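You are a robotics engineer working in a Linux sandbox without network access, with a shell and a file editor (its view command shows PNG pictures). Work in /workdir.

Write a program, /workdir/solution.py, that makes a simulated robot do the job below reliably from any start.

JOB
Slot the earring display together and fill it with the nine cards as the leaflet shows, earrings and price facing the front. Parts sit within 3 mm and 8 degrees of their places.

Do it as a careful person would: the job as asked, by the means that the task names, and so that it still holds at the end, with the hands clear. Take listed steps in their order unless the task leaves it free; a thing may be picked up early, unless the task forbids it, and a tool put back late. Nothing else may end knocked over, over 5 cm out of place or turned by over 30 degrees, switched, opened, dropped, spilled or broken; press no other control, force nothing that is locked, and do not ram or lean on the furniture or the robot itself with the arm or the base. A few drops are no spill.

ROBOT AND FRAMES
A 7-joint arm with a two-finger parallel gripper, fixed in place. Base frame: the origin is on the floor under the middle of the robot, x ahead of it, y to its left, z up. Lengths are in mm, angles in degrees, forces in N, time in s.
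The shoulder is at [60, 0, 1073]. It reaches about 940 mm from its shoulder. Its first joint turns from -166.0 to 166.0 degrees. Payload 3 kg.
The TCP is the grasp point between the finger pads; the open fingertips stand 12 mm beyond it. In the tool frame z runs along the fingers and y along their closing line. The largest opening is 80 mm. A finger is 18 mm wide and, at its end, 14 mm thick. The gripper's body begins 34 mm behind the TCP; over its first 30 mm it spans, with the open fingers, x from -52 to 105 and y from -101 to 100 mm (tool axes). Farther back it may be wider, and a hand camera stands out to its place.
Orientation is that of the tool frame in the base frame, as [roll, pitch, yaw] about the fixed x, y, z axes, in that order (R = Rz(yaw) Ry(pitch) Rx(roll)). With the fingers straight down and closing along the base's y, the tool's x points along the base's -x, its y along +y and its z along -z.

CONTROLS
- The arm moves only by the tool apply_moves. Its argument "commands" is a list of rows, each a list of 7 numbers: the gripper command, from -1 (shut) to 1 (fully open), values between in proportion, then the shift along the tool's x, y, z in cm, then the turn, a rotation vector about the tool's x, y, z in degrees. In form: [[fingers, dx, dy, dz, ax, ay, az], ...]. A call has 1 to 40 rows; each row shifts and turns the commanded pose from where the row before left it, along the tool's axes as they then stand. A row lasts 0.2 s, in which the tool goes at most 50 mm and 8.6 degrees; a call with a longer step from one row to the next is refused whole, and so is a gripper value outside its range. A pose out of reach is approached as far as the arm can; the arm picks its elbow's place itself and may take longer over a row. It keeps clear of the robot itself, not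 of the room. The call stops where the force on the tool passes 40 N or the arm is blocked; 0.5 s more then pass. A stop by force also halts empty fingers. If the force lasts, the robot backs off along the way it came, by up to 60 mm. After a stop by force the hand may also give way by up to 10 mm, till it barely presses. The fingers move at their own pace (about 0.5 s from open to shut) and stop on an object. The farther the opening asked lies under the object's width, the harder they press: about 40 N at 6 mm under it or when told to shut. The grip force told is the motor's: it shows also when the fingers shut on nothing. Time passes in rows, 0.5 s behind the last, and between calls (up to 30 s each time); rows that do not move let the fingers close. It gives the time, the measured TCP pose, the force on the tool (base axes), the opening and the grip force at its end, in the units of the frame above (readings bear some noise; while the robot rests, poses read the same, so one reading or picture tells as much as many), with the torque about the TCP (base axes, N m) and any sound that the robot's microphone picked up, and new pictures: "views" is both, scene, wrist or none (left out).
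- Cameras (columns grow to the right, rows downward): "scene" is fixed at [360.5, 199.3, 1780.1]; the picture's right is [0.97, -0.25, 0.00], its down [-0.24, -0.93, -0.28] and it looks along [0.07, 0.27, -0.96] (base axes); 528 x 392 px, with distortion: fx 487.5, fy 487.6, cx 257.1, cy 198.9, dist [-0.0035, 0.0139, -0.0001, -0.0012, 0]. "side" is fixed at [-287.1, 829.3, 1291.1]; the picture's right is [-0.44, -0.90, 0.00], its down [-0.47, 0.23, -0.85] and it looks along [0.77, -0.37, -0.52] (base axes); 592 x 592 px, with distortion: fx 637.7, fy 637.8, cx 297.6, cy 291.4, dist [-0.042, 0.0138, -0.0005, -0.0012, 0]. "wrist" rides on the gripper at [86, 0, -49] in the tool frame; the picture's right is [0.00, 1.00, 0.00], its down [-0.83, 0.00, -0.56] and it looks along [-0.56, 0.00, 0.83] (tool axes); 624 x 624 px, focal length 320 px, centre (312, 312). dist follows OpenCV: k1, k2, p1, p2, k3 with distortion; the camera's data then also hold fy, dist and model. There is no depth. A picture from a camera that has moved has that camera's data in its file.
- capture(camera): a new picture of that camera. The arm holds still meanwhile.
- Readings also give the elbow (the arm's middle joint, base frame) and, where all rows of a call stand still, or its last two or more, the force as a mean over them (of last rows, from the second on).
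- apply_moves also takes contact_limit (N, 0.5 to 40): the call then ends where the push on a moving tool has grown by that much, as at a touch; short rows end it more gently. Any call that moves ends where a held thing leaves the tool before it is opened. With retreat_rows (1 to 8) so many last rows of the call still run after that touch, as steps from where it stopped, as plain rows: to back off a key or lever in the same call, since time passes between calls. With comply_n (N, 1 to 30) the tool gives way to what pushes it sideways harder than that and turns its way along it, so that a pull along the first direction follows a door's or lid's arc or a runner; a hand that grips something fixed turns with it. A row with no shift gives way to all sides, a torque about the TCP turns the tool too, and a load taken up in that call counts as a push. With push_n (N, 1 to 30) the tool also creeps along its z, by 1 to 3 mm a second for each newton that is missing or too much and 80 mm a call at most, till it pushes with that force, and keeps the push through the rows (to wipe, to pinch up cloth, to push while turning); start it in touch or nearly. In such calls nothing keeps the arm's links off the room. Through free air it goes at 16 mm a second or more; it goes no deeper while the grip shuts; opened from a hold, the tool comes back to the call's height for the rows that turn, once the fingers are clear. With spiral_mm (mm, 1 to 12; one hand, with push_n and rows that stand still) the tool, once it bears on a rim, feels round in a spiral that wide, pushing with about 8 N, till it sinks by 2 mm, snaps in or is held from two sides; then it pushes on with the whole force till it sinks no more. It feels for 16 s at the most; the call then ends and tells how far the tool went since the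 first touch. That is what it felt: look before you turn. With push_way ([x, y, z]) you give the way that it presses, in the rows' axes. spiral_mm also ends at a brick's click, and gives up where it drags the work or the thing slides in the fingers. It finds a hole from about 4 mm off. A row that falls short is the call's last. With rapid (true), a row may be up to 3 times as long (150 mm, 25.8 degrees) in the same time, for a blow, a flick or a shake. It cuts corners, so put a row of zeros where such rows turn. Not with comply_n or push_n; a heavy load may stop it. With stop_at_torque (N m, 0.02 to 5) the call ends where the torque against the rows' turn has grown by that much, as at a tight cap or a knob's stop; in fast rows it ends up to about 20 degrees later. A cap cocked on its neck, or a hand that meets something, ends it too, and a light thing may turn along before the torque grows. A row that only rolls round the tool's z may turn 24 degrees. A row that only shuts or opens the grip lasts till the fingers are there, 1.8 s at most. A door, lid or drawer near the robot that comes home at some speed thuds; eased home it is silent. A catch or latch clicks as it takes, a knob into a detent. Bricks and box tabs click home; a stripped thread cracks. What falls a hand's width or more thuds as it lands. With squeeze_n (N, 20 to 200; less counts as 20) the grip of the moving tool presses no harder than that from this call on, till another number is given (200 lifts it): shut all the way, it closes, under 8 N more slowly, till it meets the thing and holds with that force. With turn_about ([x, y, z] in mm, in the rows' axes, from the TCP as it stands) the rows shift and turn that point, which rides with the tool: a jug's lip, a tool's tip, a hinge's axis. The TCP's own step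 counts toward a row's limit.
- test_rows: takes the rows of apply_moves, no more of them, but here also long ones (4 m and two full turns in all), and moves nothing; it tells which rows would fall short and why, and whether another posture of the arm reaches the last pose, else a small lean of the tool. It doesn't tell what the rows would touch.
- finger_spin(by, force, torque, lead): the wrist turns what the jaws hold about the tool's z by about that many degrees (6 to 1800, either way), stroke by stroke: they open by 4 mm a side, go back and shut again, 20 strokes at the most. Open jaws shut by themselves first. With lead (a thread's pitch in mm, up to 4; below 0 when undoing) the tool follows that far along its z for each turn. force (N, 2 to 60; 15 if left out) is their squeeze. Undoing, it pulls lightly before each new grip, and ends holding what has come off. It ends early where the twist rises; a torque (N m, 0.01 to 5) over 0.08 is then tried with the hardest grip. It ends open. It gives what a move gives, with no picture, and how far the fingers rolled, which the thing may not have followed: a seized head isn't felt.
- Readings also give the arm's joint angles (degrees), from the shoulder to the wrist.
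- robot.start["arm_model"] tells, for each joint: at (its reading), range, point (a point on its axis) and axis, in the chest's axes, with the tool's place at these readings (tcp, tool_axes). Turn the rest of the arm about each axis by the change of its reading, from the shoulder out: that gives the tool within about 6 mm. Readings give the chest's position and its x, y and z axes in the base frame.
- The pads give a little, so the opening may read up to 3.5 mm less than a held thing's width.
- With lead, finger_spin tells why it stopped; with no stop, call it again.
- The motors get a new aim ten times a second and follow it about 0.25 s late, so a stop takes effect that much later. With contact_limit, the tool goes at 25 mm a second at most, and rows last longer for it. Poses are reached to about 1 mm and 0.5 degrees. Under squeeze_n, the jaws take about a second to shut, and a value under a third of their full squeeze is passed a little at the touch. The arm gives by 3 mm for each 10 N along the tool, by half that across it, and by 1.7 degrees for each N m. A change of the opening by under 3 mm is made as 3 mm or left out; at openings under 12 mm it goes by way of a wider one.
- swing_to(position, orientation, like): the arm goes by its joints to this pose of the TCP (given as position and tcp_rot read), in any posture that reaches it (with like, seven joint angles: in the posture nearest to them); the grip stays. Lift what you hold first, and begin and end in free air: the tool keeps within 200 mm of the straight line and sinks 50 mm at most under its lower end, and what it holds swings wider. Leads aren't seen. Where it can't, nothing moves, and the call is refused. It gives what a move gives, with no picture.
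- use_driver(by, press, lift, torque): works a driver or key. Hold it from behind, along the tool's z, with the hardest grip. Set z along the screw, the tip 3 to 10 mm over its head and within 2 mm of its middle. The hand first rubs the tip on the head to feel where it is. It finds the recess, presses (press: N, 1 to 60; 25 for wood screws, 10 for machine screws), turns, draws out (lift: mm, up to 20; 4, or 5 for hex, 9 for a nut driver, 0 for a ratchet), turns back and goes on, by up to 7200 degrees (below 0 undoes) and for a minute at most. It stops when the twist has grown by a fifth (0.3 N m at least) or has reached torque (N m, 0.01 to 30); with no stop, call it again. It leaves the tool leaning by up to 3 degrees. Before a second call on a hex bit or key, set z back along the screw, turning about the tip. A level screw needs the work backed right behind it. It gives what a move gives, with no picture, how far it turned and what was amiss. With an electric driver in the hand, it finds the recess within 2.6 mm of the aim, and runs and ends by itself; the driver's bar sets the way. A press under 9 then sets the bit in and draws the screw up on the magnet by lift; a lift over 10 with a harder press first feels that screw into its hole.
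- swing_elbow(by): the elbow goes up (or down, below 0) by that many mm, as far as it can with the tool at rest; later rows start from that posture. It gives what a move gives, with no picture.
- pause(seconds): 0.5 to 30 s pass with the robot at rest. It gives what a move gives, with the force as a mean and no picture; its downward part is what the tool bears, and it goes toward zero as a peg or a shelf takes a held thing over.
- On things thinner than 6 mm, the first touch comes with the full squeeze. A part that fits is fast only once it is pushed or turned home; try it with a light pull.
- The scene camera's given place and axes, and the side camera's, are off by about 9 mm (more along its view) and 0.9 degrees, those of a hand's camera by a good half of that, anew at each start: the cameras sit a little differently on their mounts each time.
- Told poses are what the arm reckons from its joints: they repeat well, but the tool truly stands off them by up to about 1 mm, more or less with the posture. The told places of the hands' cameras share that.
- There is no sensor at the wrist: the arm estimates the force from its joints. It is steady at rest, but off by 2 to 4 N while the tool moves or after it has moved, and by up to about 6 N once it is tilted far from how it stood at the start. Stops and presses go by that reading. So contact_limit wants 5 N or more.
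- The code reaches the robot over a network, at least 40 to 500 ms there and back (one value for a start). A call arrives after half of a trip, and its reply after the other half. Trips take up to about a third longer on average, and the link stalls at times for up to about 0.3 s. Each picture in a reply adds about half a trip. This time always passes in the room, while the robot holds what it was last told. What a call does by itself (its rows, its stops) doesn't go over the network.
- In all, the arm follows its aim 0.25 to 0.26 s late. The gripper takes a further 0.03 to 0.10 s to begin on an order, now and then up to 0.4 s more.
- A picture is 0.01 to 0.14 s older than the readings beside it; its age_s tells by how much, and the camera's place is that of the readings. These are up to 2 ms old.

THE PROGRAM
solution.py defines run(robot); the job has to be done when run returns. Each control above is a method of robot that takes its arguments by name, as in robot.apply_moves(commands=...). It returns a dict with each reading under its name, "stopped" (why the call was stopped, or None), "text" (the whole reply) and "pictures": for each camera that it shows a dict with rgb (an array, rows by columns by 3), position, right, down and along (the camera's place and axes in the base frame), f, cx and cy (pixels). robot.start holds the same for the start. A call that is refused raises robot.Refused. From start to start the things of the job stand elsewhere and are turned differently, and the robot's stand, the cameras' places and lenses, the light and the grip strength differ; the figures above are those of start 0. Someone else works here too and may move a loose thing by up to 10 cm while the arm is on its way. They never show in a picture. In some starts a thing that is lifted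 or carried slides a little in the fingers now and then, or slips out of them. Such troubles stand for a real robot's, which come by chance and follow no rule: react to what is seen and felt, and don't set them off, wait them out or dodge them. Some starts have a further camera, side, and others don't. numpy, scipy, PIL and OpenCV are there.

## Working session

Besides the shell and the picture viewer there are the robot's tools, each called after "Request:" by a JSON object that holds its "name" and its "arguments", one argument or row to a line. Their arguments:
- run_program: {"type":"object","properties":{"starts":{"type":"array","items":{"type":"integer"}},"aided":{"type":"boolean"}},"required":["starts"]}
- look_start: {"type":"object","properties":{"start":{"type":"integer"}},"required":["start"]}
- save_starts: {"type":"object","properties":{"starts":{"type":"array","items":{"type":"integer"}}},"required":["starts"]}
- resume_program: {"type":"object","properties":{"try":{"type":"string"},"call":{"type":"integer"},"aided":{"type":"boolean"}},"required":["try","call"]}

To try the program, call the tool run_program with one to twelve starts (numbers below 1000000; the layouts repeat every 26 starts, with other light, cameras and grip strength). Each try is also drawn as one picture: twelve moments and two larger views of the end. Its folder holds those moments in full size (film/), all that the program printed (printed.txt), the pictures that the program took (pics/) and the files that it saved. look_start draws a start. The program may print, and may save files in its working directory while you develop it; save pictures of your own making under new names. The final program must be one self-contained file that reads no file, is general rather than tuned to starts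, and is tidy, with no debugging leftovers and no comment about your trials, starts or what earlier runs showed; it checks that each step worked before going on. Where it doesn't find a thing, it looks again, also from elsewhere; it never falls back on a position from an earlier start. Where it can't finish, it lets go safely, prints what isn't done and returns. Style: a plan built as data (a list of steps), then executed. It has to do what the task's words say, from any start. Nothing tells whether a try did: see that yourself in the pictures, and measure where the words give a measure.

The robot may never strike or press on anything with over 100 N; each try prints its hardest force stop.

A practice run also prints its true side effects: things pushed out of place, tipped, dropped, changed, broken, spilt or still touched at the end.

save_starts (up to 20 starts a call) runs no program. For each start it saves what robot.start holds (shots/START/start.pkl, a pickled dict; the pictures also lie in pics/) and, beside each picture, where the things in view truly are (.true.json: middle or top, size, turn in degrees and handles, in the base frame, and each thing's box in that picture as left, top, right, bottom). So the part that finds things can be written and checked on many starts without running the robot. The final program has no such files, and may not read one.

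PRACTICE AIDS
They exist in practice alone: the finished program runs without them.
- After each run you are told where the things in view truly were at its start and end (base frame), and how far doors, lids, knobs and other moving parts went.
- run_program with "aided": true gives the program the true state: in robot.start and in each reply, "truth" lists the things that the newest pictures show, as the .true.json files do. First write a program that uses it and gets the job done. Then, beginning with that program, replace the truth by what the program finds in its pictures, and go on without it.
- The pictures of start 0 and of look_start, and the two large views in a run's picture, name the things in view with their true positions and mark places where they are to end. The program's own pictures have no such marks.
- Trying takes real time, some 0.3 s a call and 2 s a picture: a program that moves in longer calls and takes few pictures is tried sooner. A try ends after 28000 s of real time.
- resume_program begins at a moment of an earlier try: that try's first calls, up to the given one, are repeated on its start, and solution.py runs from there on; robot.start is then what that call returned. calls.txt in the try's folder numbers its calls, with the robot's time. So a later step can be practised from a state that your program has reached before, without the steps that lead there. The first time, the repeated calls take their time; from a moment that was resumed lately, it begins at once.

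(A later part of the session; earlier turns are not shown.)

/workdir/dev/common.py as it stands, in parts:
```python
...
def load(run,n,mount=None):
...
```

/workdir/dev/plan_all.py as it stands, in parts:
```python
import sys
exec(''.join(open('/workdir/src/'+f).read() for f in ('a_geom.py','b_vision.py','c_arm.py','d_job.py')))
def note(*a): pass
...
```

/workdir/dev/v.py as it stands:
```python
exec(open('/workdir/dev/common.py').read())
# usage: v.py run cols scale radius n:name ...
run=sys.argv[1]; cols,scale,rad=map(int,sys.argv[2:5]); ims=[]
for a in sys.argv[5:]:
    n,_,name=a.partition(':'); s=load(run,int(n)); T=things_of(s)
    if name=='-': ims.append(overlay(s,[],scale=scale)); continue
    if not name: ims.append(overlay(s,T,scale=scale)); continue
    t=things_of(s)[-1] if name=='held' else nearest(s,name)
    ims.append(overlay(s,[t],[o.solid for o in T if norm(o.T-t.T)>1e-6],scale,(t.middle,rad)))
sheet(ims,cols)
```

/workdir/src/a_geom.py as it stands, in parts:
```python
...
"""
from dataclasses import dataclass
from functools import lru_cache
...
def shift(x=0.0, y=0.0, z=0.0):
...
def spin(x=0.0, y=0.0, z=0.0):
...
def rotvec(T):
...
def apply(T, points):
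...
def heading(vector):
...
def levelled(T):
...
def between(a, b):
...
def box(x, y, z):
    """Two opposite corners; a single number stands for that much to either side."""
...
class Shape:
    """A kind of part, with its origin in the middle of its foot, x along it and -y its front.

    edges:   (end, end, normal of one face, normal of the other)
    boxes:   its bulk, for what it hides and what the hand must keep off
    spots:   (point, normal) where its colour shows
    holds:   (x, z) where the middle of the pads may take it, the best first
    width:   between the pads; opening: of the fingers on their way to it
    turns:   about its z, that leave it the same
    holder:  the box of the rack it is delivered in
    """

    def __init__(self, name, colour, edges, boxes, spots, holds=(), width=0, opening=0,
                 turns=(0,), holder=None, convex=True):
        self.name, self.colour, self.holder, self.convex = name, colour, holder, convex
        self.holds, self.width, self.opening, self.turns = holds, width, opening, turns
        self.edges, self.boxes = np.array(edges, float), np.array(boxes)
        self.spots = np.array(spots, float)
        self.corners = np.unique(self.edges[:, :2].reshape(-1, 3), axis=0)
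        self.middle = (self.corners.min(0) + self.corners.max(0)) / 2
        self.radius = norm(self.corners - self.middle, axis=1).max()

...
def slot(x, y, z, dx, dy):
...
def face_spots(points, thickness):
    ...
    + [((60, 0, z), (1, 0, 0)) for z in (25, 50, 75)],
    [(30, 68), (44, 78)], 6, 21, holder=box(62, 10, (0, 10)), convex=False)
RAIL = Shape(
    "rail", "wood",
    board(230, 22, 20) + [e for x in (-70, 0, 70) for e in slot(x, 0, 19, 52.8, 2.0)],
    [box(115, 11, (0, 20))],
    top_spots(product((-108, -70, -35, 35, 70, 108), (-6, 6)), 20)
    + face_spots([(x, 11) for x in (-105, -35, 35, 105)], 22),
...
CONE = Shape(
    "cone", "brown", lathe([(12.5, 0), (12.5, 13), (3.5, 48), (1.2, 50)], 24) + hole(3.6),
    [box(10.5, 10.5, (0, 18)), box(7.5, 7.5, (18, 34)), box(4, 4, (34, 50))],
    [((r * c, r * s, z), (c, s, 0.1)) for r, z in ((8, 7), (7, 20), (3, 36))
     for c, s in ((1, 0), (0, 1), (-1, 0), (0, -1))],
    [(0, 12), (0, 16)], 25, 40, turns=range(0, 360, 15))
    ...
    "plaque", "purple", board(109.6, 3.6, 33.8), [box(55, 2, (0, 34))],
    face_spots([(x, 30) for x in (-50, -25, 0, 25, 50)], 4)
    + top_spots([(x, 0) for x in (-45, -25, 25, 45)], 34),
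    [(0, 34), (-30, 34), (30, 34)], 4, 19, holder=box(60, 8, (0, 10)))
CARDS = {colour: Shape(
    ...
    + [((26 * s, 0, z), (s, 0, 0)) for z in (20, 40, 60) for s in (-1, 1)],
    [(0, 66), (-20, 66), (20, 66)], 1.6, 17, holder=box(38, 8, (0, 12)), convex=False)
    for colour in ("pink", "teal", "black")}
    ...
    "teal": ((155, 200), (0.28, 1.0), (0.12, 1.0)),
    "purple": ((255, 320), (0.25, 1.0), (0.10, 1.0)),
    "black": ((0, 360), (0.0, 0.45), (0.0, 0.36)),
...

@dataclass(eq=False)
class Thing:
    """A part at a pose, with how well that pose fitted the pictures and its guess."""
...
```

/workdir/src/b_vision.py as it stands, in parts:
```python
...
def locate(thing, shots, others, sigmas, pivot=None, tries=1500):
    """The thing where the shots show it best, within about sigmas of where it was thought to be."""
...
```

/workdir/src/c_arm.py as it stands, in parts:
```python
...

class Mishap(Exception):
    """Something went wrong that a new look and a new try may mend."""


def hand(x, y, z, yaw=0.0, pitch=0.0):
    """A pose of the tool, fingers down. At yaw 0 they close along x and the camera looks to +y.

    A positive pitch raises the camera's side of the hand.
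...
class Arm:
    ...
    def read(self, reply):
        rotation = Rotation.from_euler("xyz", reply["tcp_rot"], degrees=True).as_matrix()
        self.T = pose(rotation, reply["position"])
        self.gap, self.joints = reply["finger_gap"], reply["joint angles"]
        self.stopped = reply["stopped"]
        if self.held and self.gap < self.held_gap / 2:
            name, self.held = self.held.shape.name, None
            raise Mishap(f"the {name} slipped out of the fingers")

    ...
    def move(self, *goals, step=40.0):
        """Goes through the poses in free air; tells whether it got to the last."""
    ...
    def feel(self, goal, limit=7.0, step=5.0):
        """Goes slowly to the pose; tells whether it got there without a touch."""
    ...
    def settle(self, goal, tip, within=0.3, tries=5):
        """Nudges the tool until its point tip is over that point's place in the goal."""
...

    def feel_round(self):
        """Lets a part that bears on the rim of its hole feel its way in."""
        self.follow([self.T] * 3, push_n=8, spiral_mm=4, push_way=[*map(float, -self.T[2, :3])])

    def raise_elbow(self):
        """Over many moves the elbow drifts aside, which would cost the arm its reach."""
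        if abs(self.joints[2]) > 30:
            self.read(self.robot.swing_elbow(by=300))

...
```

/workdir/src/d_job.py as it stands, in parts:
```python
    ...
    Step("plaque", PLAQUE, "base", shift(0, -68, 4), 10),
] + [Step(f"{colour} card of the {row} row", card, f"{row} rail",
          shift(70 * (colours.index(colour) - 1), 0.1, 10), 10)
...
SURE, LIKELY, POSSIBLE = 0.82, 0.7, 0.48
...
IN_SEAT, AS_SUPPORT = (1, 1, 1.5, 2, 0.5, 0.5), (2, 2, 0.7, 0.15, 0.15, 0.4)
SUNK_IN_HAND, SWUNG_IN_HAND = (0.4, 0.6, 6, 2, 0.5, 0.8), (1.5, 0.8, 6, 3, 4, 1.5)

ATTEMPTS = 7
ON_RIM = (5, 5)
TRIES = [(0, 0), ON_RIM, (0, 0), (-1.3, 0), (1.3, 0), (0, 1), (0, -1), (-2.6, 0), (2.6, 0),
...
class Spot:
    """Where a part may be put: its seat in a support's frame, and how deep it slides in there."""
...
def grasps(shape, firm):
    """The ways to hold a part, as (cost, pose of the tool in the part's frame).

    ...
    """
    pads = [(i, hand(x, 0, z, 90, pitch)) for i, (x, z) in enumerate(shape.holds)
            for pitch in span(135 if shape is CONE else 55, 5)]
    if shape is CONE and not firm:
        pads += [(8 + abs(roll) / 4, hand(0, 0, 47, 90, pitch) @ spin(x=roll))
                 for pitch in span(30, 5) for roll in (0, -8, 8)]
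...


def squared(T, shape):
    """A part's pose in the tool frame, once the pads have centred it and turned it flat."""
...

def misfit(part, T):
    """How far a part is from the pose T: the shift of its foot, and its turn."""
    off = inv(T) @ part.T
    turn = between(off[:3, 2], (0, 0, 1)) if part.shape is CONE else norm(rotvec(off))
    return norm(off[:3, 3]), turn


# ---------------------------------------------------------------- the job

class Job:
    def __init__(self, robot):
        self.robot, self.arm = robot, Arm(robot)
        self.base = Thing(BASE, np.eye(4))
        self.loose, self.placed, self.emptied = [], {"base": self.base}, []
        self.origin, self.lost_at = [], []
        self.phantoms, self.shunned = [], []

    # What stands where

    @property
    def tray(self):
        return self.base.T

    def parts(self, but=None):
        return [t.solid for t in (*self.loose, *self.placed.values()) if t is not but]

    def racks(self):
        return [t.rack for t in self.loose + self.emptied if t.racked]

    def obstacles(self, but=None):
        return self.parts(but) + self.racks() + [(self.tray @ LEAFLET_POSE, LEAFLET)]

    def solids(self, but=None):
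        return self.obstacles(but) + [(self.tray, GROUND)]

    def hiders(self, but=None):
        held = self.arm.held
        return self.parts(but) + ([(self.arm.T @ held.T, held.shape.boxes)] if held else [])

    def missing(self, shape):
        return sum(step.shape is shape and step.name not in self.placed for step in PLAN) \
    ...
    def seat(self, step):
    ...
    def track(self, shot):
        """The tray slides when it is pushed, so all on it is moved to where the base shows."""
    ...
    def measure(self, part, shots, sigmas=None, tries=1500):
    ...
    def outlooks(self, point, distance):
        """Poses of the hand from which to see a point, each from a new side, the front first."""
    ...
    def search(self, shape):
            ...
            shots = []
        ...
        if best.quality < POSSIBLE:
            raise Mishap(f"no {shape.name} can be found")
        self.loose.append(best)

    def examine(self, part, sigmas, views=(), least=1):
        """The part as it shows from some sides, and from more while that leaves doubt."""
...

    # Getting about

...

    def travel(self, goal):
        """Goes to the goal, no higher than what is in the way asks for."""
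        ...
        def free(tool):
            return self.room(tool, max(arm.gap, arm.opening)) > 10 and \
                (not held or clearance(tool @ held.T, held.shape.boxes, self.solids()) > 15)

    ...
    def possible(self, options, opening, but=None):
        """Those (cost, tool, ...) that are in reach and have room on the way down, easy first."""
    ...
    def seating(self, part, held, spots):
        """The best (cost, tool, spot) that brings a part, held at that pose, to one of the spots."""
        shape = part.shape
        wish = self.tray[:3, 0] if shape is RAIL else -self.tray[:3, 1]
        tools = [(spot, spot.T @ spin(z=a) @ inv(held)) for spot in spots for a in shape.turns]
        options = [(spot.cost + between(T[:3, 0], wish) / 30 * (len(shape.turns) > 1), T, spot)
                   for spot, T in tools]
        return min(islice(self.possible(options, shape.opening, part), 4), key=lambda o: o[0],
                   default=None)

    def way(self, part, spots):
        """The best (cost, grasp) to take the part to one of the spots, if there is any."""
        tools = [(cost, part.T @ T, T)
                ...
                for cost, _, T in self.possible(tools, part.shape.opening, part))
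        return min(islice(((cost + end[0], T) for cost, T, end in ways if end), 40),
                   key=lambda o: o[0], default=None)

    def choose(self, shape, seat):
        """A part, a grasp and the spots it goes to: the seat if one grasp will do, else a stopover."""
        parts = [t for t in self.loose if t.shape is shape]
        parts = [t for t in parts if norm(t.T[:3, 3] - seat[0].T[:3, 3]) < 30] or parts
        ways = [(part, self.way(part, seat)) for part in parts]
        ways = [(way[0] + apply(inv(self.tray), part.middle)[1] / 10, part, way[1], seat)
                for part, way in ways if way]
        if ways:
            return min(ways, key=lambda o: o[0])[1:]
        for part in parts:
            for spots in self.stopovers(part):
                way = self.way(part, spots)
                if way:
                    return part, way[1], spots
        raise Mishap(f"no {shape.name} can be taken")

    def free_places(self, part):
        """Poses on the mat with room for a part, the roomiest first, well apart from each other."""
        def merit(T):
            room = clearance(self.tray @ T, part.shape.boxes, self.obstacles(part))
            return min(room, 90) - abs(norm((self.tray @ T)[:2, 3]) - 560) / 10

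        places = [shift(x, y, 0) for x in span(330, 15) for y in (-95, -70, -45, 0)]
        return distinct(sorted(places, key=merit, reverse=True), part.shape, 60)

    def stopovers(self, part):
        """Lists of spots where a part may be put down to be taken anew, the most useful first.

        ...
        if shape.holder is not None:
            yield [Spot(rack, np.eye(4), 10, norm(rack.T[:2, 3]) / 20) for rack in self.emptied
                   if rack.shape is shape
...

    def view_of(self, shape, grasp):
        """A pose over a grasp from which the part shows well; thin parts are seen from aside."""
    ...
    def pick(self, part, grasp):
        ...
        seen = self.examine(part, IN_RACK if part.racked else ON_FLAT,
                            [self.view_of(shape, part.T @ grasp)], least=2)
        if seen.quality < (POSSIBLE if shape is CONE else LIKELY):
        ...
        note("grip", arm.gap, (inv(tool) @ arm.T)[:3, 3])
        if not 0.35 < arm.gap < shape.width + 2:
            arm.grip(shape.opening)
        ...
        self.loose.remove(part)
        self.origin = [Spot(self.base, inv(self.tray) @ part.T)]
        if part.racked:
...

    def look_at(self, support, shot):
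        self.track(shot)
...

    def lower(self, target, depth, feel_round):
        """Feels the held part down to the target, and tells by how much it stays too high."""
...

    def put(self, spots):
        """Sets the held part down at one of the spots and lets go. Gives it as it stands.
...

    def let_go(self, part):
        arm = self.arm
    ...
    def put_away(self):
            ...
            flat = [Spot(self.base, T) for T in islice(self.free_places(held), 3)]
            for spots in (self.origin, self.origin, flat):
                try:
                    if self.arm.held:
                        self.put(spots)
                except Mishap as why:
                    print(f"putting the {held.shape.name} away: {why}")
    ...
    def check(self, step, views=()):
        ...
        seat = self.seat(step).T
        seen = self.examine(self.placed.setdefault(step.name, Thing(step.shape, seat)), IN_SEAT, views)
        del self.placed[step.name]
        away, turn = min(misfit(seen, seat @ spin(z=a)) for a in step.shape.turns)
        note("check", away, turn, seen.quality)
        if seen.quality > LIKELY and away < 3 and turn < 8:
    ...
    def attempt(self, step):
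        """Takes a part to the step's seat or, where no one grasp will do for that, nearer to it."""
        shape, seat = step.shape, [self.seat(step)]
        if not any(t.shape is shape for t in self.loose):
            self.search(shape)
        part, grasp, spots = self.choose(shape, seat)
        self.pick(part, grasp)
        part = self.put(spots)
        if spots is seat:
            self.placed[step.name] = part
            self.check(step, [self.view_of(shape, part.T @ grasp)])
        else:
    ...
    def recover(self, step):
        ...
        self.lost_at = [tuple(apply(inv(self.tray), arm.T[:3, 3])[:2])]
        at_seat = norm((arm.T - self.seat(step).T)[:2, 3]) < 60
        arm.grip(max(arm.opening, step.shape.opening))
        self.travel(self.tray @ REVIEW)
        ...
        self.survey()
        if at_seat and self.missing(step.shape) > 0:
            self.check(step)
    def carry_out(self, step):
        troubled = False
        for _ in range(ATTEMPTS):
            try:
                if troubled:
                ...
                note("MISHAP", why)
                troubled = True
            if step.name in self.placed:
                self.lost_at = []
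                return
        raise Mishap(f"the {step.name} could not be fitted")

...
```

```bash
cd /workdir && cp -r src src_v3 && python3 - <<'E'
import re
def sub(f,a,b,n=1):
    s=open(f).read(); assert s.count(a)>=1,(f,a); 
    if n==1: assert s.count(a)==1,(f,a,s.count(a))
    open(f,'w').write(s.replace(a,b))
A,B,C,D=['src/'+x for x in ('a_geom.py','b_vision.py','c_arm.py','d_job.py')]
sub(A,"""    holder:  the box of the rack it is delivered in
""","""    holder:  the box of the rack it is delivered in
    foot:    half the length of the edge with which a board stands in its slot
""")
sub(A,"turns=(0,), holder=None, convex=True):","turns=(0,), holder=None, foot=0, convex=True):")
sub(A,"""        self.holds, self.width, self.opening, self.turns = holds, width, opening, turns
        self.edges, self.boxes = np.array(edges, float), np.array(boxes)
""","""        self.holds, self.width, self.opening, self.turns = holds, width, opening, turns
        self.edges, self.boxes, self.foot = np.array(edges, float), np.array(boxes), foot
""")
sub(A,"holder=box(62, 10, (0, 10)), convex=False)","holder=box(62, 10, (0, 10)), foot=45, convex=False)")
sub(A,"""    face_spots([(x, 30) for x in (-50, -25, 0, 25, 50)], 4)
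""","""    [((x, -2, 31), (0, -1, 0)) for x in (-50, -25, 0, 25, 50)]
""")
sub(A,"holder=box(60, 8, (0, 10)))","holder=box(60, 8, (0, 10)), foot=55)")
sub(A,"[(0, 66), (-20, 66), (20, 66)], 1.6, 17, holder=box(38, 8, (0, 12)), convex=False)",
      "[(0, 61.5), (-20, 66), (20, 66)], 1.6, 17, holder=box(38, 8, (0, 12)), foot=26, convex=False)")
sub(A,'"purple": ((255, 320), (0.25, 1.0), (0.10, 1.0)),','"purple": ((255, 352), (0.20, 1.0), (0.10, 1.0)),')
s=open(C).read()
i=s.index("    def feel_round"); j=s.index("    def raise_elbow")
open(C,'w').write(s[:i]+s[j:])
sub(C,'''class Mishap(Exception):
    """Something went wrong that a new look and a new try may mend."""
''','''class Mishap(Exception):
    """Something went wrong that a new look and a new try may mend."""


class Lost(Mishap):
    """A part was looked for everywhere."""
''')
sub(D,'raise Mishap(f"no {shape.name} can be found")','raise Lost(f"no {shape.name} can be found")')
sub(D,"SUNK_IN_HAND, SWUNG_IN_HAND = (0.4, 0.6, 6, 2, 0.5, 0.8), (1.5, 0.8, 6, 3, 4, 1.5)",
      "FIRM_IN_HAND, SUNK_IN_HAND = (0.3, 0.6, 0.3, 2, 0.3, 0.8), (0.4, 0.6, 11, 2, 0.5, 0.8)")
s=open(D).read()
i=s.index("ON_RIM = (5, 5)"); j=s.index("@dataclass\nclass Spot")
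s=s[:i]+'''
# A part first enters its seat by ENTRY. Where it doesn't, it is tried a little to each side.
ENTRY, ON_RIM = 6.0, (0, 5.5)
ACROSS, ALONG = (0, -1.2, 1.2, -2.4, 2.4, -3.6, 3.6), (0, 1.3, -1.3, 2.6, -2.6, 4, -4)
AROUND = sorted(product(ALONG, ACROSS), key=norm)[:21]


'''+s[j:]
s=s.replace("pads = [(i, hand(x, 0, z, 90, pitch))","pads = [(5 * i, hand(x, 0, z, 90, pitch))")
s=s.replace("pads += [(8 + abs(roll) / 4,","pads += [(10 + abs(roll) / 4,")
s=s.replace('''def misfit(part, T):
    """How far a part is from the pose T: the shift of its foot, and its turn."""
    off = inv(T) @ part.T
    turn = between(off[:3, 2], (0, 0, 1)) if part.shape is CONE else norm(rotvec(off))
    return norm(off[:3, 3]), turn
''','''def misfit(part, T):
    """How far a part is from the pose T: the shift of its foot, and its turn."""
    off = inv(T) @ part.T
    if part.shape is CONE:
        return norm(off[:3, 3]), between(off[:3, 2], (0, 0, 1))
    return norm(off[:3, 3]), min(norm(rotvec(off @ spin(z=a))) for a in part.shape.turns)


class Insertion:
    """Feels the held part into a spot: first across the slot, then along it.

    A board is tilted so that the corner at one end (-1 or 1) of its foot goes in ahead, well
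    inside the slot. That corner slides to the slot's end, and the board swings in about it.
    Other parts (end 0) go in level. Places are those of the corner, in the spot's frame.
    """

    def __init__(self, arm, spot, end):
        self.arm, self.held, self.spot, self.end = arm, arm.held, spot, end
        self.foot = end * self.held.shape.foot
        self.tilt = end and np.degrees(np.arcsin((ENTRY + 2.5) / (2 * self.foot)))
        self.inside, self.entered = self.foot - 5 * end, spot.depth - ENTRY

    def tool(self, x, y, z, tilted=True):
        return self.spot.T @ shift(x, y, z) @ spin(y=self.tilt * tilted) @ shift(-self.foot) \\
            @ inv(self.held.T)

    def place(self, x=None):
        return apply(inv(self.spot.T) @ self.arm.T @ self.held.T,
                     (self.foot if x is None else x, 0, 0))

    def descend(self, offset, z):
        arm, x, y = self.arm, self.inside + offset[0], offset[1]
        over = self.tool(x, y, self.spot.depth + 4)
        arm.move(self.tool(x, y, self.place()[2]))
        if arm.feel(over):
            arm.settle(over, apply(self.held.T, (self.foot, 0, 0)))
            arm.feel(self.tool(x, y, z), 10.0, step=2.0)
        note("in", offset, self.place() - (self.inside, 0, 0))

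    def withdraw(self):
        self.arm.move(shift(z=10 + max(0, self.spot.depth - self.place()[2])) @ self.arm.T, step=10)

    def sound(self):
        """A touch on the rim tells how low the part hangs in the fingers."""
        self.descend(ON_RIM, self.spot.depth - 15)
        sunk = self.place()[2] - self.spot.depth + 0.5
        self.held.T = inv(self.arm.T) @ shift(z=-sunk) @ self.arm.T @ self.held.T
        self.withdraw()

    def swing_in(self, along, y):
        arm = self.arm
        if self.end or along:
            arm.feel(self.tool(self.foot + self.end + along, y, self.entered), step=2.0)
        x = self.place()[0]
        if not self.end or arm.feel(self.tool(x, y, self.entered, False), 12.0, step=2.0):
            arm.feel(self.tool(x - self.end / 2, y, -3, False), 12.0, step=2.0)
        note("home", along, x - self.foot, self.place(0))
        if self.place(0)[2] < 3:
            return True
        arm.feel(self.tool(x, y, self.entered + 1))
        return False

    def attempt(self, offset):
        self.descend(offset, self.entered)
        x, y, z = self.place()
        if z < self.entered + 2 and any(self.swing_in(offset[0] + (self.end or 1) * along, y)
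                                        for along in ALONG):
            return True
        self.withdraw()
        return False

    def run(self):
        """Tells whether the part is home."""
        if self.attempt((0, 0)):
            return True
        self.sound()
        return any(map(self.attempt, AROUND if self.held.shape is CONE else product([0], ACROSS)))
''')
s=s.replace('''        """The best (cost, tool, spot) that brings a part, held at that pose, to one of the spots."""
        shape = part.shape
        wish = self.tray[:3, 0] if shape is RAIL else -self.tray[:3, 1]
        tools = [(spot, spot.T @ spin(z=a) @ inv(held)) for spot in spots for a in shape.turns]
        options = [(spot.cost + between(T[:3, 0], wish) / 30 * (len(shape.turns) > 1), T, spot)
                   for spot, T in tools]
''','''        """The best (cost, tool, spot) that brings a part, held at that pose, to one of the spots."""
        shape = part.shape
        wish = self.tray[:3, 0] if shape is RAIL else -self.tray[:3, 1]
        turned = [replace(spot, seat=spot.seat @ spin(z=a)) for spot in spots for a in shape.turns]
        options = [(spot.cost + between(T[:3, 0], wish) / 30 * (len(shape.turns) > 1), T, spot)
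                   for spot in turned for T in [spot.T @ inv(held)]]
''')
s=s.replace('''"""The best (cost, grasp) to take the part to one of the spots, if there is any."""''','''"""The best (cost, grasp, spot) to take the part to one of the spots, if there is any."""''')
s=s.replace("((cost + end[0], T) for cost, T, end in ways if end)","((cost + end[0], T, end[2]) for cost, T, end in ways if end)")
i=s.index("    def choose("); j=s.index("    def free_places")
s=s[:i]+'''    def choose(self, shape, seat):
        """A part, a grasp and a spot: the seat if one grasp will do for it, else a stopover."""
        parts = [t for t in self.loose if t.shape is shape]
        parts = [t for t in parts if norm(t.T[:3, 3] - seat.T[:3, 3]) < 30] or parts
        ways = [(way[0] + apply(inv(self.tray), part.middle)[1] / 10, part, *way[1:])
                for part in parts for way in [self.way(part, [seat])] if way]
        if ways:
            return min(ways, key=lambda o: o[0])[1:]
        for part in parts:
            for spots in self.stopovers(part):
                way = self.way(part, spots)
                if way:
                    return part, *way[1:]
        raise Mishap(f"no {shape.name} can be taken")

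    def leading_end(self, spot):
        """The end of the held board's foot that goes in first: the one nearer to the fingers,
        else the outer one, which then bears where its rail is carried."""
        held = self.arm.held
        lever = inv(held.T)[0, 3]
        wish = 1 if (lever if abs(lever) > 10 else spot.seat[0, 3]) >= 0 else -1
        ways = [Insertion(self.arm, spot, end) for end in (wish, -wish) if held.shape.foot]
        options = [(8 * i, way.tool(way.inside, 0, way.entered), way.end)
                   for i, way in enumerate(ways)]
        return min(self.possible(options, held.shape.width), key=lambda o: o[0], default=[0])[-1]

'''+s[j:]
s=s.replace("yield [Spot(rack, np.eye(4), 10, norm(rack.T[:2, 3]) / 20) for rack in self.emptied","yield [Spot(rack, np.eye(4), shape.holder[1, 2], norm(rack.T[:2, 3]) / 20)\n                   for rack in self.emptied")
i=s.index("        self.origin = [Spot(self.base, inv(self.tray) @ part.T)]"); j=s.index("    def look_at(")
s=s[:i]+'''        self.origin = Spot(self.base, inv(self.tray) @ part.T)
        if part.racked:
            rack = Thing(shape, levelled(part.T), True)
            self.emptied = [t for t in self.emptied if norm(t.middle - rack.middle) > 15] + [rack]
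            self.origin = Spot(rack, np.eye(4), shape.holder[1, 2])
        arm.held = Thing(shape, squared(inv(arm.T) @ part.T, shape))
        tool = arm.T
        if not arm.move(shift(z=30) @ tool, step=10):
            raise Mishap(f"the {shape.name} did not lift")
        if self.look_in_hand(arm.shot()) > 10:
            arm.feel(tool, 10.0, step=3.0)
            if (arm.T @ arm.held.T)[2, 3] < part.T[2, 3] + 4:
                self.let_go(part)
            raise Mishap(f"the {shape.name} slid in the fingers")

    def look_in_hand(self, shot):
        """Measures the held part anew, and tells how far it has sunk in the fingers."""
        held, tool = self.arm.held, self.arm.T
        thing, level = Thing(held.shape, tool @ held.T), np.cross(tool[:3, 1], (0, 0, 1))
        pads = shift(*apply(tool, (0, 0, 6))) @ spin(z=heading(level))
        firm, sunk = (locate(thing, [shot], [], sigmas, pads)
                      for sigmas in (FIRM_IN_HAND, SUNK_IN_HAND))
        slid = sunk.T[2, 3] < firm.T[2, 3] - 2 and sunk.quality > firm.quality + 0.05
        seen = sunk if slid else firm
        note("in hand", (seen.T - thing.T)[:3, 3] @ pads[:3, :3], rotvec(inv(pads) @ seen.T @ inv(thing.T) @ pads), firm.quality, sunk.quality, (sunk.T - thing.T)[2, 3])
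        if seen.quality > POSSIBLE:
            held.T = inv(tool) @ seen.T
        return thing.T[2, 3] - (tool @ held.T)[2, 3]

'''+s[j:]
i=s.index("    def lower("); j=s.index("    def let_go(")
s=s[:i]+'''    def put(self, spot):
        """Sets the held part down at the spot and lets go. Gives it as it stands."""
        arm, held = self.arm, self.arm.held
        for _ in range(2):
            self.travel(shift(z=spot.depth + 20) @ spot.T @ inv(held.T))
            shot = arm.shot()
            self.look_in_hand(shot)
            self.look_at(spot.support, shot)
            if not spot.depth:
                arm.feel(shift(z=-4) @ spot.T @ inv(held.T), step=3.0)
            if not spot.depth or Insertion(arm, spot, self.leading_end(spot)).run():
                part = Thing(held.shape, spot.T)
                self.let_go(part)
                return part
        raise Mishap(f"the {held.shape.name} does not go in")

'''+s[j:]
s=s.replace('''            for spots in (self.origin, self.origin, flat):
                try:
                    if self.arm.held:
                        self.put(spots)
''','''            for spots in ([self.origin], flat):
                try:
                    way = self.arm.held and self.seating(held, held.T, spots)
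                    if way:
                        self.put(way[2])
''')
s=s.replace('''        seen = self.examine(self.placed.setdefault(step.name, Thing(step.shape, seat)), IN_SEAT, views)
        del self.placed[step.name]
        away, turn = min(misfit(seen, seat @ spin(z=a)) for a in step.shape.turns)
''','''        seen = self.examine(self.placed.setdefault(step.name, Thing(step.shape, seat)), IN_SEAT, views)
        del self.placed[step.name]
        away, turn = misfit(seen, self.seat(step).T)
''')
i=s.index("    def examine("); j=s.index("    # Getting about")
s=s[:i]+'''    def examine(self, part, sigmas, views=()):
        """The part as it shows from two sides, and from more while that leaves doubt."""
        more = self.outlooks(part.middle, 60 + part.shape.radius)
        shots, seen = [], Thing(part.shape, part.T)
        for tool in islice(chain(islice(more, 2 - len(views)), views, more), 4):
            self.travel(tool)
            shots.append(self.arm.shot())
            if len(shots) > 1:
                seen = self.measure(part, shots, np.multiply(sigmas, len(shots) - 1))
                note("look", apply(inv(self.tray), seen.T[:3, 3]), rotvec(inv(part.T) @ seen.T), seen.quality)
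                if seen.quality > SURE:
                    break
        return seen

'''+s[j:]
s=s.replace("[self.view_of(shape, part.T @ grasp)], least=2)","[self.view_of(shape, part.T @ grasp)])")
s=s.replace("self.solids()) > 15)","self.solids()) > 22)")
s=s.replace('''        shape, seat = step.shape, [self.seat(step)]
''','''        shape = step.shape
''').replace('''        part, grasp, spots = self.choose(shape, seat)
        self.pick(part, grasp)
        part = self.put(spots)
        if spots is seat:
            self.placed[step.name] = part
''','''        part, grasp, spot = self.choose(shape, self.seat(step))
        self.pick(part, grasp)
        part = self.put(spot)
        if misfit(part, self.seat(step).T)[0] < 1:
            self.placed[step.name] = part
            self.track(self.arm.shot())
''')
s=s.replace('''        at_seat = norm((arm.T - self.seat(step).T)[:2, 3]) < 60
''','').replace("        if at_seat and self.missing(step.shape) > 0:","        if self.missing(step.shape) > 0:")
s=s.replace('''        troubled = False
        for _ in range(ATTEMPTS):
''','''        troubled, losses = False, 0
        for _ in range(ATTEMPTS):
''').replace('''                troubled = True
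            if step.name in self.placed:
                self.lost_at = []
                return
''','''                troubled, losses = True, losses + isinstance(why, Lost)
            if step.name in self.placed:
                self.lost_at = []
                return
            if losses == 2:
                break
''').replace("self.origin, self.lost_at = [], []","self.origin, self.lost_at = None, []")
open(D,'w').write(s)
sub(A,"from dataclasses import dataclass","from dataclasses import dataclass, replace")
E
cat > lg.sh <<'E'
#!/usr/bin/env python3
"""lg.sh RUN [all|step]: the steps of a run in which something stood out."""
import sys,re,glob
full=len(sys.argv)>2
for path in sorted(glob.glob(f'/workdir/runs/{sys.argv[1]}')):
    steps=[[]]; print('##',path[14:])
    for l in open(f'{path}/log.txt'):
        tag,_,t=l.strip().partition('] ')
        if t.startswith('=='): steps.append([])
        steps[-1].append((tag[1:],t))
    for st in steps:
        T=[t for _,t in st]; why=[]
        n=lambda k:sum(t.startswith(k) for t in T)
        if n('MISHAP') or n('in (')>3 or n('home')>2 or n('look')>3 or n('stopover') or n('search'): why.append('!')
        num=lambda t:[float(x) for x in re.findall(r'-?\d+\.\d+',t)]
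        for t in T:
            v=num(t)
            if t.startswith('in hand') and (abs(v[2])>2 or max(v[6:8])<0.5): why.append('hand z%.1f q%.2f/%.2f'%(v[2],v[6],v[7]))
            if t.startswith('track') and max(map(abs,v[:2]))>1.5 and v[6]>.7: why.append('track %.1f %.1f'%tuple(v[:2]))
            if t.startswith('support') and (max(map(abs,v[:2]))>1.8 or v[6]<0.8): why.append(t)
            if t.startswith('check') and (v[0]>2.2 or v[2]<0.8): why.append(t)
            if t.startswith('review') and (v[3]>2 or v[5]<0.7): why.append(t[:26]+' %.1f q%.2f'%(v[3],v[5]))
        if full and (sys.argv[2]=='all' or sys.argv[2] in T[0]):
            print(' '.join(f'[{a}] {t[:150]}' if t.startswith(('==','MISHAP','in hand','look')) else t[:150] for a,t in st if not t.startswith(('found','review'))))
        elif why and not full:
            print(T[0][3:].replace(' card of the','').replace(' row','')[:20],f'[{st[0][0]}]',' ; '.join([w for w in why if w!='!'][:5]),'| in',n('in ('),'home',n('home'),'look',n('look'),*[t[7:] for t in T if t.startswith('MISHAP')][:4],*['stopover']*n('stopover'),*['search']*(n('search')>0))
    if not full: print('ins',''.join(str(min(9,sum(t.startswith('in (') for _,t in st))) for st in steps[1:]),'homes',''.join(str(min(9,sum(t.startswith('home') for _,t in st))) for st in steps[1:]),open(f'{path}/printed.txt').read().strip().split('\n')[-1][:60])
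E
./build.sh && python3 -c "import solution" && rm -f log.txt; grep -n "def plan_all\|choose\|way(" dev/plan_all.py | head
```

```text
26:        try: part,G,spots=j.choose(shape,seat); n=spots is not seat
```

Request:
{"name": "run_program", "arguments": {
  "starts": [30,43],
  "aided": true
}}

```text
start 30: the program ran to its end; ended at 1254 s after 654 calls; force stops 0; side effects: none; picture: runs/018_start30/film.png
truly, at the start (base frame, mm): stepped side middle [359.0, 649.0, 805.0], turned -135.0 degrees; stepped side middle [391.0, 681.0, 805.0], turned -135.0 degrees; slotted rail middle [262.0, 548.0, 769.0], turned -44.0 degrees; pink display card middle [653.0, 272.0, 795.0], turned -45.0 degrees; teal display card middle [707.0, 219.0, 795.0], turned -45.0 degrees; black display card middle [760.0, 165.0, 795.0], turned -45.0 degrees; slotted rail middle [294.0, 580.0, 769.0], turned -46.0 degrees; teal display card middle [742.0, 254.0, 795.0], turned -45.0 degrees; black display card middle [795.0, 201.0, 795.0], turned -45.0 degrees; pink display card middle [689.0, 308.0, 795.0], turned -45.0 degrees; slotted rail middle [326.0, 612.0, 769.0], turned -45.0 degrees; black display card middle [831.0, 236.0, 795.0], turned -45.0 degrees; pink display card middle [724.0, 343.0, 795.0], turned -45.0 degrees; teal display card middle [777.0, 289.0, 795.0], turned -45.0 degrees; price plaque middle [674.0, 186.0, 776.0], turned -45.0 degrees; ring cone middle [593.0, 180.0, 784.0], turned 168.0 degrees
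truly, at the end (base frame, mm): stepped side middle [467.0, 494.0, 809.0], turned -45.0 degrees; stepped side middle [595.0, 367.0, 809.0], turned -45.0 degrees; slotted rail middle [501.0, 401.0, 794.0], turned -45.0 degrees; pink display card middle [449.0, 447.0, 830.0], turned -45.0 degrees; teal display card middle [498.0, 398.0, 830.0], turned -45.0 degrees; black display card middle [548.0, 348.0, 830.0], turned -45.0 degrees; slotted rail middle [530.0, 429.0, 824.0], turned -45.0 degrees; teal display card middle [477.0, 475.0, 860.0], turned -45.0 degrees; black display card middle [774.0, 178.0, 772.0], turned -44.0 degrees; pink display card middle [576.0, 376.0, 860.0], turned -45.0 degrees; slotted rail middle [558.0, 457.0, 854.0], turned -45.0 degrees; black display card middle [526.0, 426.0, 860.0], turned -45.0 degrees; pink display card middle [554.0, 455.0, 890.0], turned -45.0 degrees; teal display card middle [605.0, 404.0, 890.0], turned -45.0 degrees; price plaque middle [472.0, 372.0, 780.0], turned -45.0 degrees; ring cone middle [401.0, 445.0, 798.0], turned -163.0 degrees
black card of the middle row: the black card slipped out of the fingers
black card of the top row: no black card can be found
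black card of the top row: the black card is not where it was
black card of the top row: no black card can be found
Stopped: the black card of the top row could not be fitted
Not done: black card of the top row

start 43: the program ran to its end; ended at 1223 s after 611 calls; force stops 0; side effects: none; picture: runs/018_start43/film.png
truly, at the start (base frame, mm): stepped side middle [289.0, 649.0, 805.0], turned -135.0 degrees; stepped side middle [320.0, 681.0, 805.0], turned -135.0 degrees; slotted rail middle [192.0, 548.0, 769.0], turned -44.0 degrees; pink display card middle [582.0, 272.0, 795.0], turned -45.0 degrees; teal display card middle [636.0, 219.0, 795.0], turned -45.0 degrees; black display card middle [689.0, 165.0, 795.0], turned -45.0 degrees; slotted rail middle [223.0, 580.0, 769.0], turned -46.0 degrees; teal display card middle [671.0, 254.0, 795.0], turned -45.0 degrees; black display card middle [725.0, 201.0, 795.0], turned -45.0 degrees; pink display card middle [618.0, 308.0, 795.0], turned -45.0 degrees; slotted rail middle [255.0, 612.0, 769.0], turned -45.0 degrees; black display card middle [760.0, 236.0, 795.0], turned -45.0 degrees; pink display card middle [653.0, 343.0, 795.0], turned -45.0 degrees; teal display card middle [707.0, 289.0, 795.0], turned -45.0 degrees; price plaque middle [603.0, 186.0, 776.0], turned -45.0 degrees; ring cone middle [398.0, 305.0, 784.0], turned -19.0 degrees
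truly, at the end (base frame, mm): stepped side middle [396.0, 494.0, 809.0], turned -45.0 degrees; stepped side middle [523.0, 366.0, 809.0], turned -45.0 degrees; slotted rail middle [430.0, 400.0, 794.0], turned -45.0 degrees; pink display card middle [377.0, 447.0, 830.0], turned -45.0 degrees; teal display card middle [426.0, 397.0, 830.0], turned -45.0 degrees; black display card middle [477.0, 347.0, 830.0], turned -45.0 degrees; slotted rail middle [458.0, 429.0, 824.0], turned -45.0 degrees; teal display card middle [406.0, 475.0, 860.0], turned -45.0 degrees; black display card middle [456.0, 425.0, 860.0], turned -45.0 degrees; pink display card middle [505.0, 375.0, 860.0], turned -45.0 degrees; slotted rail middle [486.0, 456.0, 854.0], turned -45.0 degrees; black display card middle [434.0, 502.0, 890.0], turned -45.0 degrees; pink display card middle [483.0, 454.0, 890.0], turned -45.0 degrees; teal display card middle [533.0, 403.0, 890.0], turned -45.0 degrees; price plaque middle [400.0, 371.0, 780.0], turned -45.0 degrees; ring cone middle [473.0, 300.0, 798.0], turned 12.0 degrees
All is in place.
```

```bash
cd /workdir && ./lg.sh '018_*'; ./lg.sh 018_start30 "black card of the middle" | cut -c1-1200; ./lg.sh 018_start43 "top row" | cut -c1-700; grep -B2 -A1 "left the tool" runs/018_start30/replies.txt | cut -c1-200
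```

```text
## 018_start30
black front [s78 c315] support (2.2 -0.0 0.2) (0.0 0.0 0.0) 1.00 | in 1 home 1 look 2
black middle [s99 c399] check 1.60 3.83 0.01 | in 1 home 1 look 6 the black card slipped out of the fingers
teal top [s122 c485] hand z-5.4 q0.77/0.91 | in 1 home 1 look 2
black top [s129 c515] check 8.53 1.41 0.12 | in 0 home 0 look 6 no black card can be found the black card is not where it was no black card can be found search
ins 11111111111111110 homes 11111111111111110 Not done: black card of the top row
## 018_start43
left cone [s44 c153]  | in 1 home 1 look 6 stopover stopover search
right cone [s65 c225]  | in 1 home 1 look 2 search
black middle [s135 c479] check 2.34 4.84 0.97 | in 1 home 1 look 2
teal top [s149 c543] hand z-2.8 q0.77/0.89 | in 1 home 1 look 2
black top [s156 c575] review middle rail (0.9 13 1.6 q0.66 ; review teal card of the to 0.1 q0.00 ; check 2.24 4.80 0.99 | in 1 home 1 look 3
ins 11111111111131111 homes 11111111111111111 All is in place.
## 018_start30
[s99 c399] == black card of the middle row grasp (0.0 -0.0 67.5) 2.90 [s101 c403] look (349.5 43.7 -0.6) (2.8 -0.0 -0.4) 0.96 grip 0.80 (0.3 0.4 -0.0) [s101 c409] MISHAP the black card slipped out of the fingers track (-0.1 0.0 0.0) (0.0 -0.0 0.0) 1.00 [s106 c420] look (0.8 13.6 65.1) (0.1 -0.0 0.2) 0.00 [s107 c422] look (0.4 12.5 65.0) (-0.7 0.0 0.3) 0.00 [s108 c424] look (1.4 15.0 65.5) (-3.7 -0.7 -0.7) 0.01 check 1.60 3.83 0.01 grasp (-0.5 0.0 67.5) 7.05 [s110 c428] look (349.9 93.3 -0.4) (0.4 -0.1 -0.5) 0.98 grip 0.80 (0.2 0.9 -0.6) [s111 c439] in hand (0.0 -0.5 -0.1) (-0.1 -0.1 -0.1) 0.86 0.86 -0.21 [s112 c441] in hand (-0.1 0.1 -0.0) (0.2 0.0 0.2) 1.00 1.00 -0.04 track (-0.1 0.3 -0.3) (0.0 0.0 -0.1) 1.00 support (-1.0 0.1 0.0) (-0.0 0.0 0.1) 1.00 in (0.0 0.0) (0.3 -0.4 4.0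) home 0 0.81 (0.1 -0.5 -1.4) track (-0.2 -0.1 0.0) (0.0 0.0 0.0) 1.00 [s115 c455] look (0.2 13.9 64.3) (4.3 -0.1 -0.4) 0.99 check 1.33 4.36 0.99
## 018_start43
[s142 c511] == pink card of the top row grasp (0.0 -0.0 67.5) 2.79 [s144 c515] look (199.4 93.9 0.5) (2.4 0.0 -0.0) 1.00 grip 0.60 (-0.5 -1.0 -0.7) [s145 c523] in hand (0.2 0.3 -0.1) (-0.1 -0.1 0.1) 0.94 0.97 -0.46 [s146 c525] in hand (-0.2 0.3 -0.1) (0.1 0.1 0.0) 1.00 1.00 -0.36 track (0.2 0.4 0.5) (-0.1 0.0 -0.0) 1.00 support (-1.0 -0.2 0.2) (0.0 0.0 -0.1) 1.00 in (0.0 0.0) (-0.4 -0.5 4.6) home 0 0.45 (0.4 -0.2 -0.8) track (-0.1 0.1 0.8) (-0.0 -0.0 0.0) 0.99 [s149 c543] look (-0.0 53.6 94.9) (4.5 -0.1 0.1) 1.00 check 1.06 4.51 1.00
[s149 c543] == teal card of the top row grasp (0.0 -0.0 67.5) 4.96 [s151 c547] look (275.0 95.1 0.2) (1.7 -0.0 -0.3) 0.84 grip 0.60 (-0.6 0.2 0.1) [s152 c555] in hand (0.1 0.1 0.0) (0.0 -0.0 0.0) 0.94 0.95 0.09 [s153 c557] in hand (-0.4 1.2 -2.8) (0.6 0.4 0.1) 0.77 0.89 -2.84 track (0.3 -0.1 0.6) (-0.0 0.0 -0.0) 1.00 support (0.8 -0.3 0.2) (-0.0 -0.0 -0.1) 1.00 in (0.0 0.0) (-0.0 -0.7 3.8) home 0 1.23 (1.0 -0.7 -2.8) track (0.2 -0.2 0.7) (-0.0 -0.0 0.0) 1.00 [s156 c575] look (70.8 53.5 94.5) (4.2 -0.1 -0.3) 0.97 check 1.65 4.22 0.97
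[s156 c575] == black card of the top row grasp (0.0 -0.0 67.5) 2.40 [s158 c579] look (349.7 93.7 -0.4) (2.7 -0.1 -0.8) 0.92 grip 0.60 (0.4 -0.4 0.4) [s159 c587] in hand (0.1 0.0 0.0) (-0.0 -0.0 -0.3) 0.93 0.94 -0.13 [s160 c589] in hand (0.1 0.8 0.0) (0.3 0.0 0.4) 0.87 0.89 -3.39 track (0.0 0.0 0.8) (-0.0 0.0 -0.1) 1.00 support (0.3 0.3 0.1) (0.0 0.0 -0.0) 0.97 in (0.0 0.0) (0.4 -1.1 4.8) home 0 -1.14 (-0.5 -0.8 -1.2) track (0.0 0.2 0.6) (-0.0 0.0 0.0) 1.00 [s163 c604] look (-69.3 53.2 94.6) (4.6 -0.3 -0.2) 0.93 check 1.67 4.66 0.93 track (-0.5 -0.9 0.4) (0.0 -0.0 0.0) 1.00 [s166 c610] look (71.4 54.4 94.2) (0.6 0.3 0.7) 0.99 check 2.24 4.80 0.99
```

```bash
cd /workdir && grep "^c40[6-9] " runs/018_start30/replies.txt | sed 's/| joint angles.*chest axes[^|]*//' | cut -c1-400; sed -n 404,410p runs/018_start30/calls.txt; python3 dev/v.py 018_start30 2 1 0 101:- 104:- 108:- 110:-; python3 - <<'E'
import pickle
d=pickle.load(open('/workdir/runs/018_start30/s110.pkl','rb'))
print([x for x in d['truth'] if 'black' in x['name']])
E
```

```text
c406 t: 684.0 | position: [792.7, 198.1, 850.8] | tcp_rot: [-174.5, 0.1, -45.3] | wrist_force: [1.1, -0.3, 0.2] | ft_torque: [0.0, 0.03, -0.01] | finger_gap: 16.8 | grasp_force: 0.0 
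c407 t: 685.6 | position: [794.7, 200.6, 826.6] | tcp_rot: [-174.1, -0.1, -44.7] | wrist_force: [-0.7, 0.7, 1.2] | ft_torque: [-0.12, -0.05, 0.04] | finger_gap: 16.8 | grasp_force: 0.0 
c408 t: 686.7 | position: [794.4, 199.7, 826.6] | tcp_rot: [-174.3, -0.1, -44.8] | wrist_force: [-1.7, 0.5, 0.8] | mean force: [-1.48, 0.71, 1.38] | ft_torque: [-0.34, 0.05, -0.03] | finger_gap: 0.8 | grasp_force: 35.2 
c409 t: 688.1 | position: [794.8, 199.8, 857.1] | tcp_rot: [-174.1, -0.1, -44.7] | wrist_force: [0.4, -0.3, -0.9] | ft_torque: [-0.06, -0.01, -0.06] | finger_gap: 0.3 | grasp_force: 35.0 
404 683.1 s apply_moves
405 684.0 s apply_moves
406 685.6 s apply_moves
407 686.7 s apply_moves
408 688.1 s apply_moves
409 689.1 s apply_moves
410 693.8 s apply_moves
[{'name': 'black display card', 'centre': [548.0, 348.0, 830.0], 'size': [52.0, 5.0, 72.0], 'yaw': -45.0, 'tilt': 5, 'foot_top_z': [794.0, 866.0]}, {'name': 'black display card', 'centre': [774.0, 178.0, 772.0], 'size': [52.0, 5.0, 72.0], 'yaw': -44.0, 'tilt': 85, 'foot_top_z': [766.0, 778.0]}, {'name': 'black display card', 'centre': [830.0, 235.0, 795.0], 'size': [52.0, 5.0, 72.0], 'yaw': -45.0, 'tilt': 5, 'foot_top_z': [759.0, 831.0]}]
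```

View /workdir/v1.png

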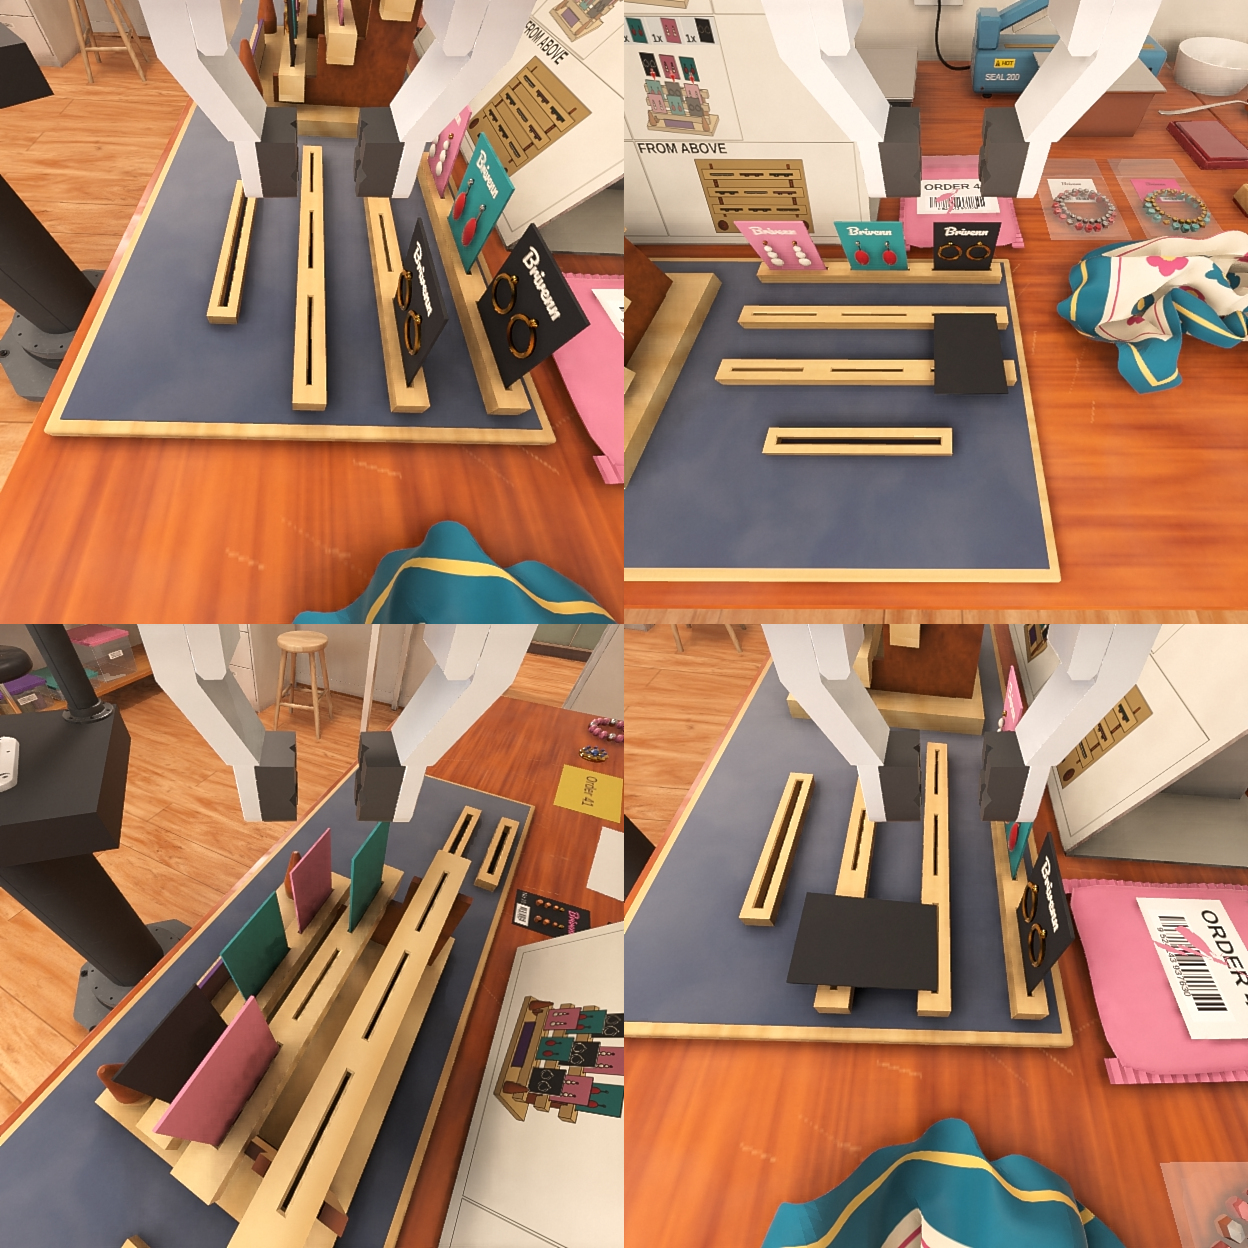

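```bash
cd /workdir && cat runs/01[78]_*/replies.txt | grep -o "finger_gap: [0-9.]*" | awk '$2<1.5{c[$2]++}END{for(k in c)print k,c[k]}' | sort -n | tr '\n' ';'; echo; grep -h "left the tool" runs/*/replies.txt | grep -o "finger_gap: [0-9.]*\|stopped in[^;]*;" | tr '\n' ' '; grep "^c41[0-1] " runs/018_start30/replies.txt | grep -o "finger_gap: [0-9.]*\|heard[^|]*"; grep -h -o "heard: [a-z ,]*" runs/01[78]*/replies.txt | sort | uniq -c
```

```text
0.0 2;0.3 1;0.4 26;0.6 501;0.7 124;0.8 394;1.0 7;
finger_gap: 0.0 stopped in row 4: the held thing left the tool; finger_gap: 0.0 stopped in row 4: the held thing left the tool; finger_gap: 0.0 stopped in row 4: the held thing left the tool; finger_gap: 0.0 stopped in row 13: the held thing left the tool; finger_gap: 0.0 stopped in row 13: the held thing left the tool; finger_gap: 0.0 stopped in row 3: the held thing left the tool; finger_gap: 17.3
finger_gap: 17.3
      1 heard: thud 
```

```bash
cd /workdir && python3 - <<'E'
def sub(f,a,b):
    s=open(f).read(); assert s.count(a)==1,(f,a,s.count(a)); open(f,'w').write(s.replace(a,b))
A,B,C,D=['src/'+x for x in ('a_geom.py','b_vision.py','c_arm.py','d_job.py')]
sub(C,"self.gap < self.held_gap / 2","self.gap < self.held_gap / 4")
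sub(D,"if not 0.35 < arm.gap","if not 0.15 < arm.gap")
E
./build.sh
```

```text
(no output)
```

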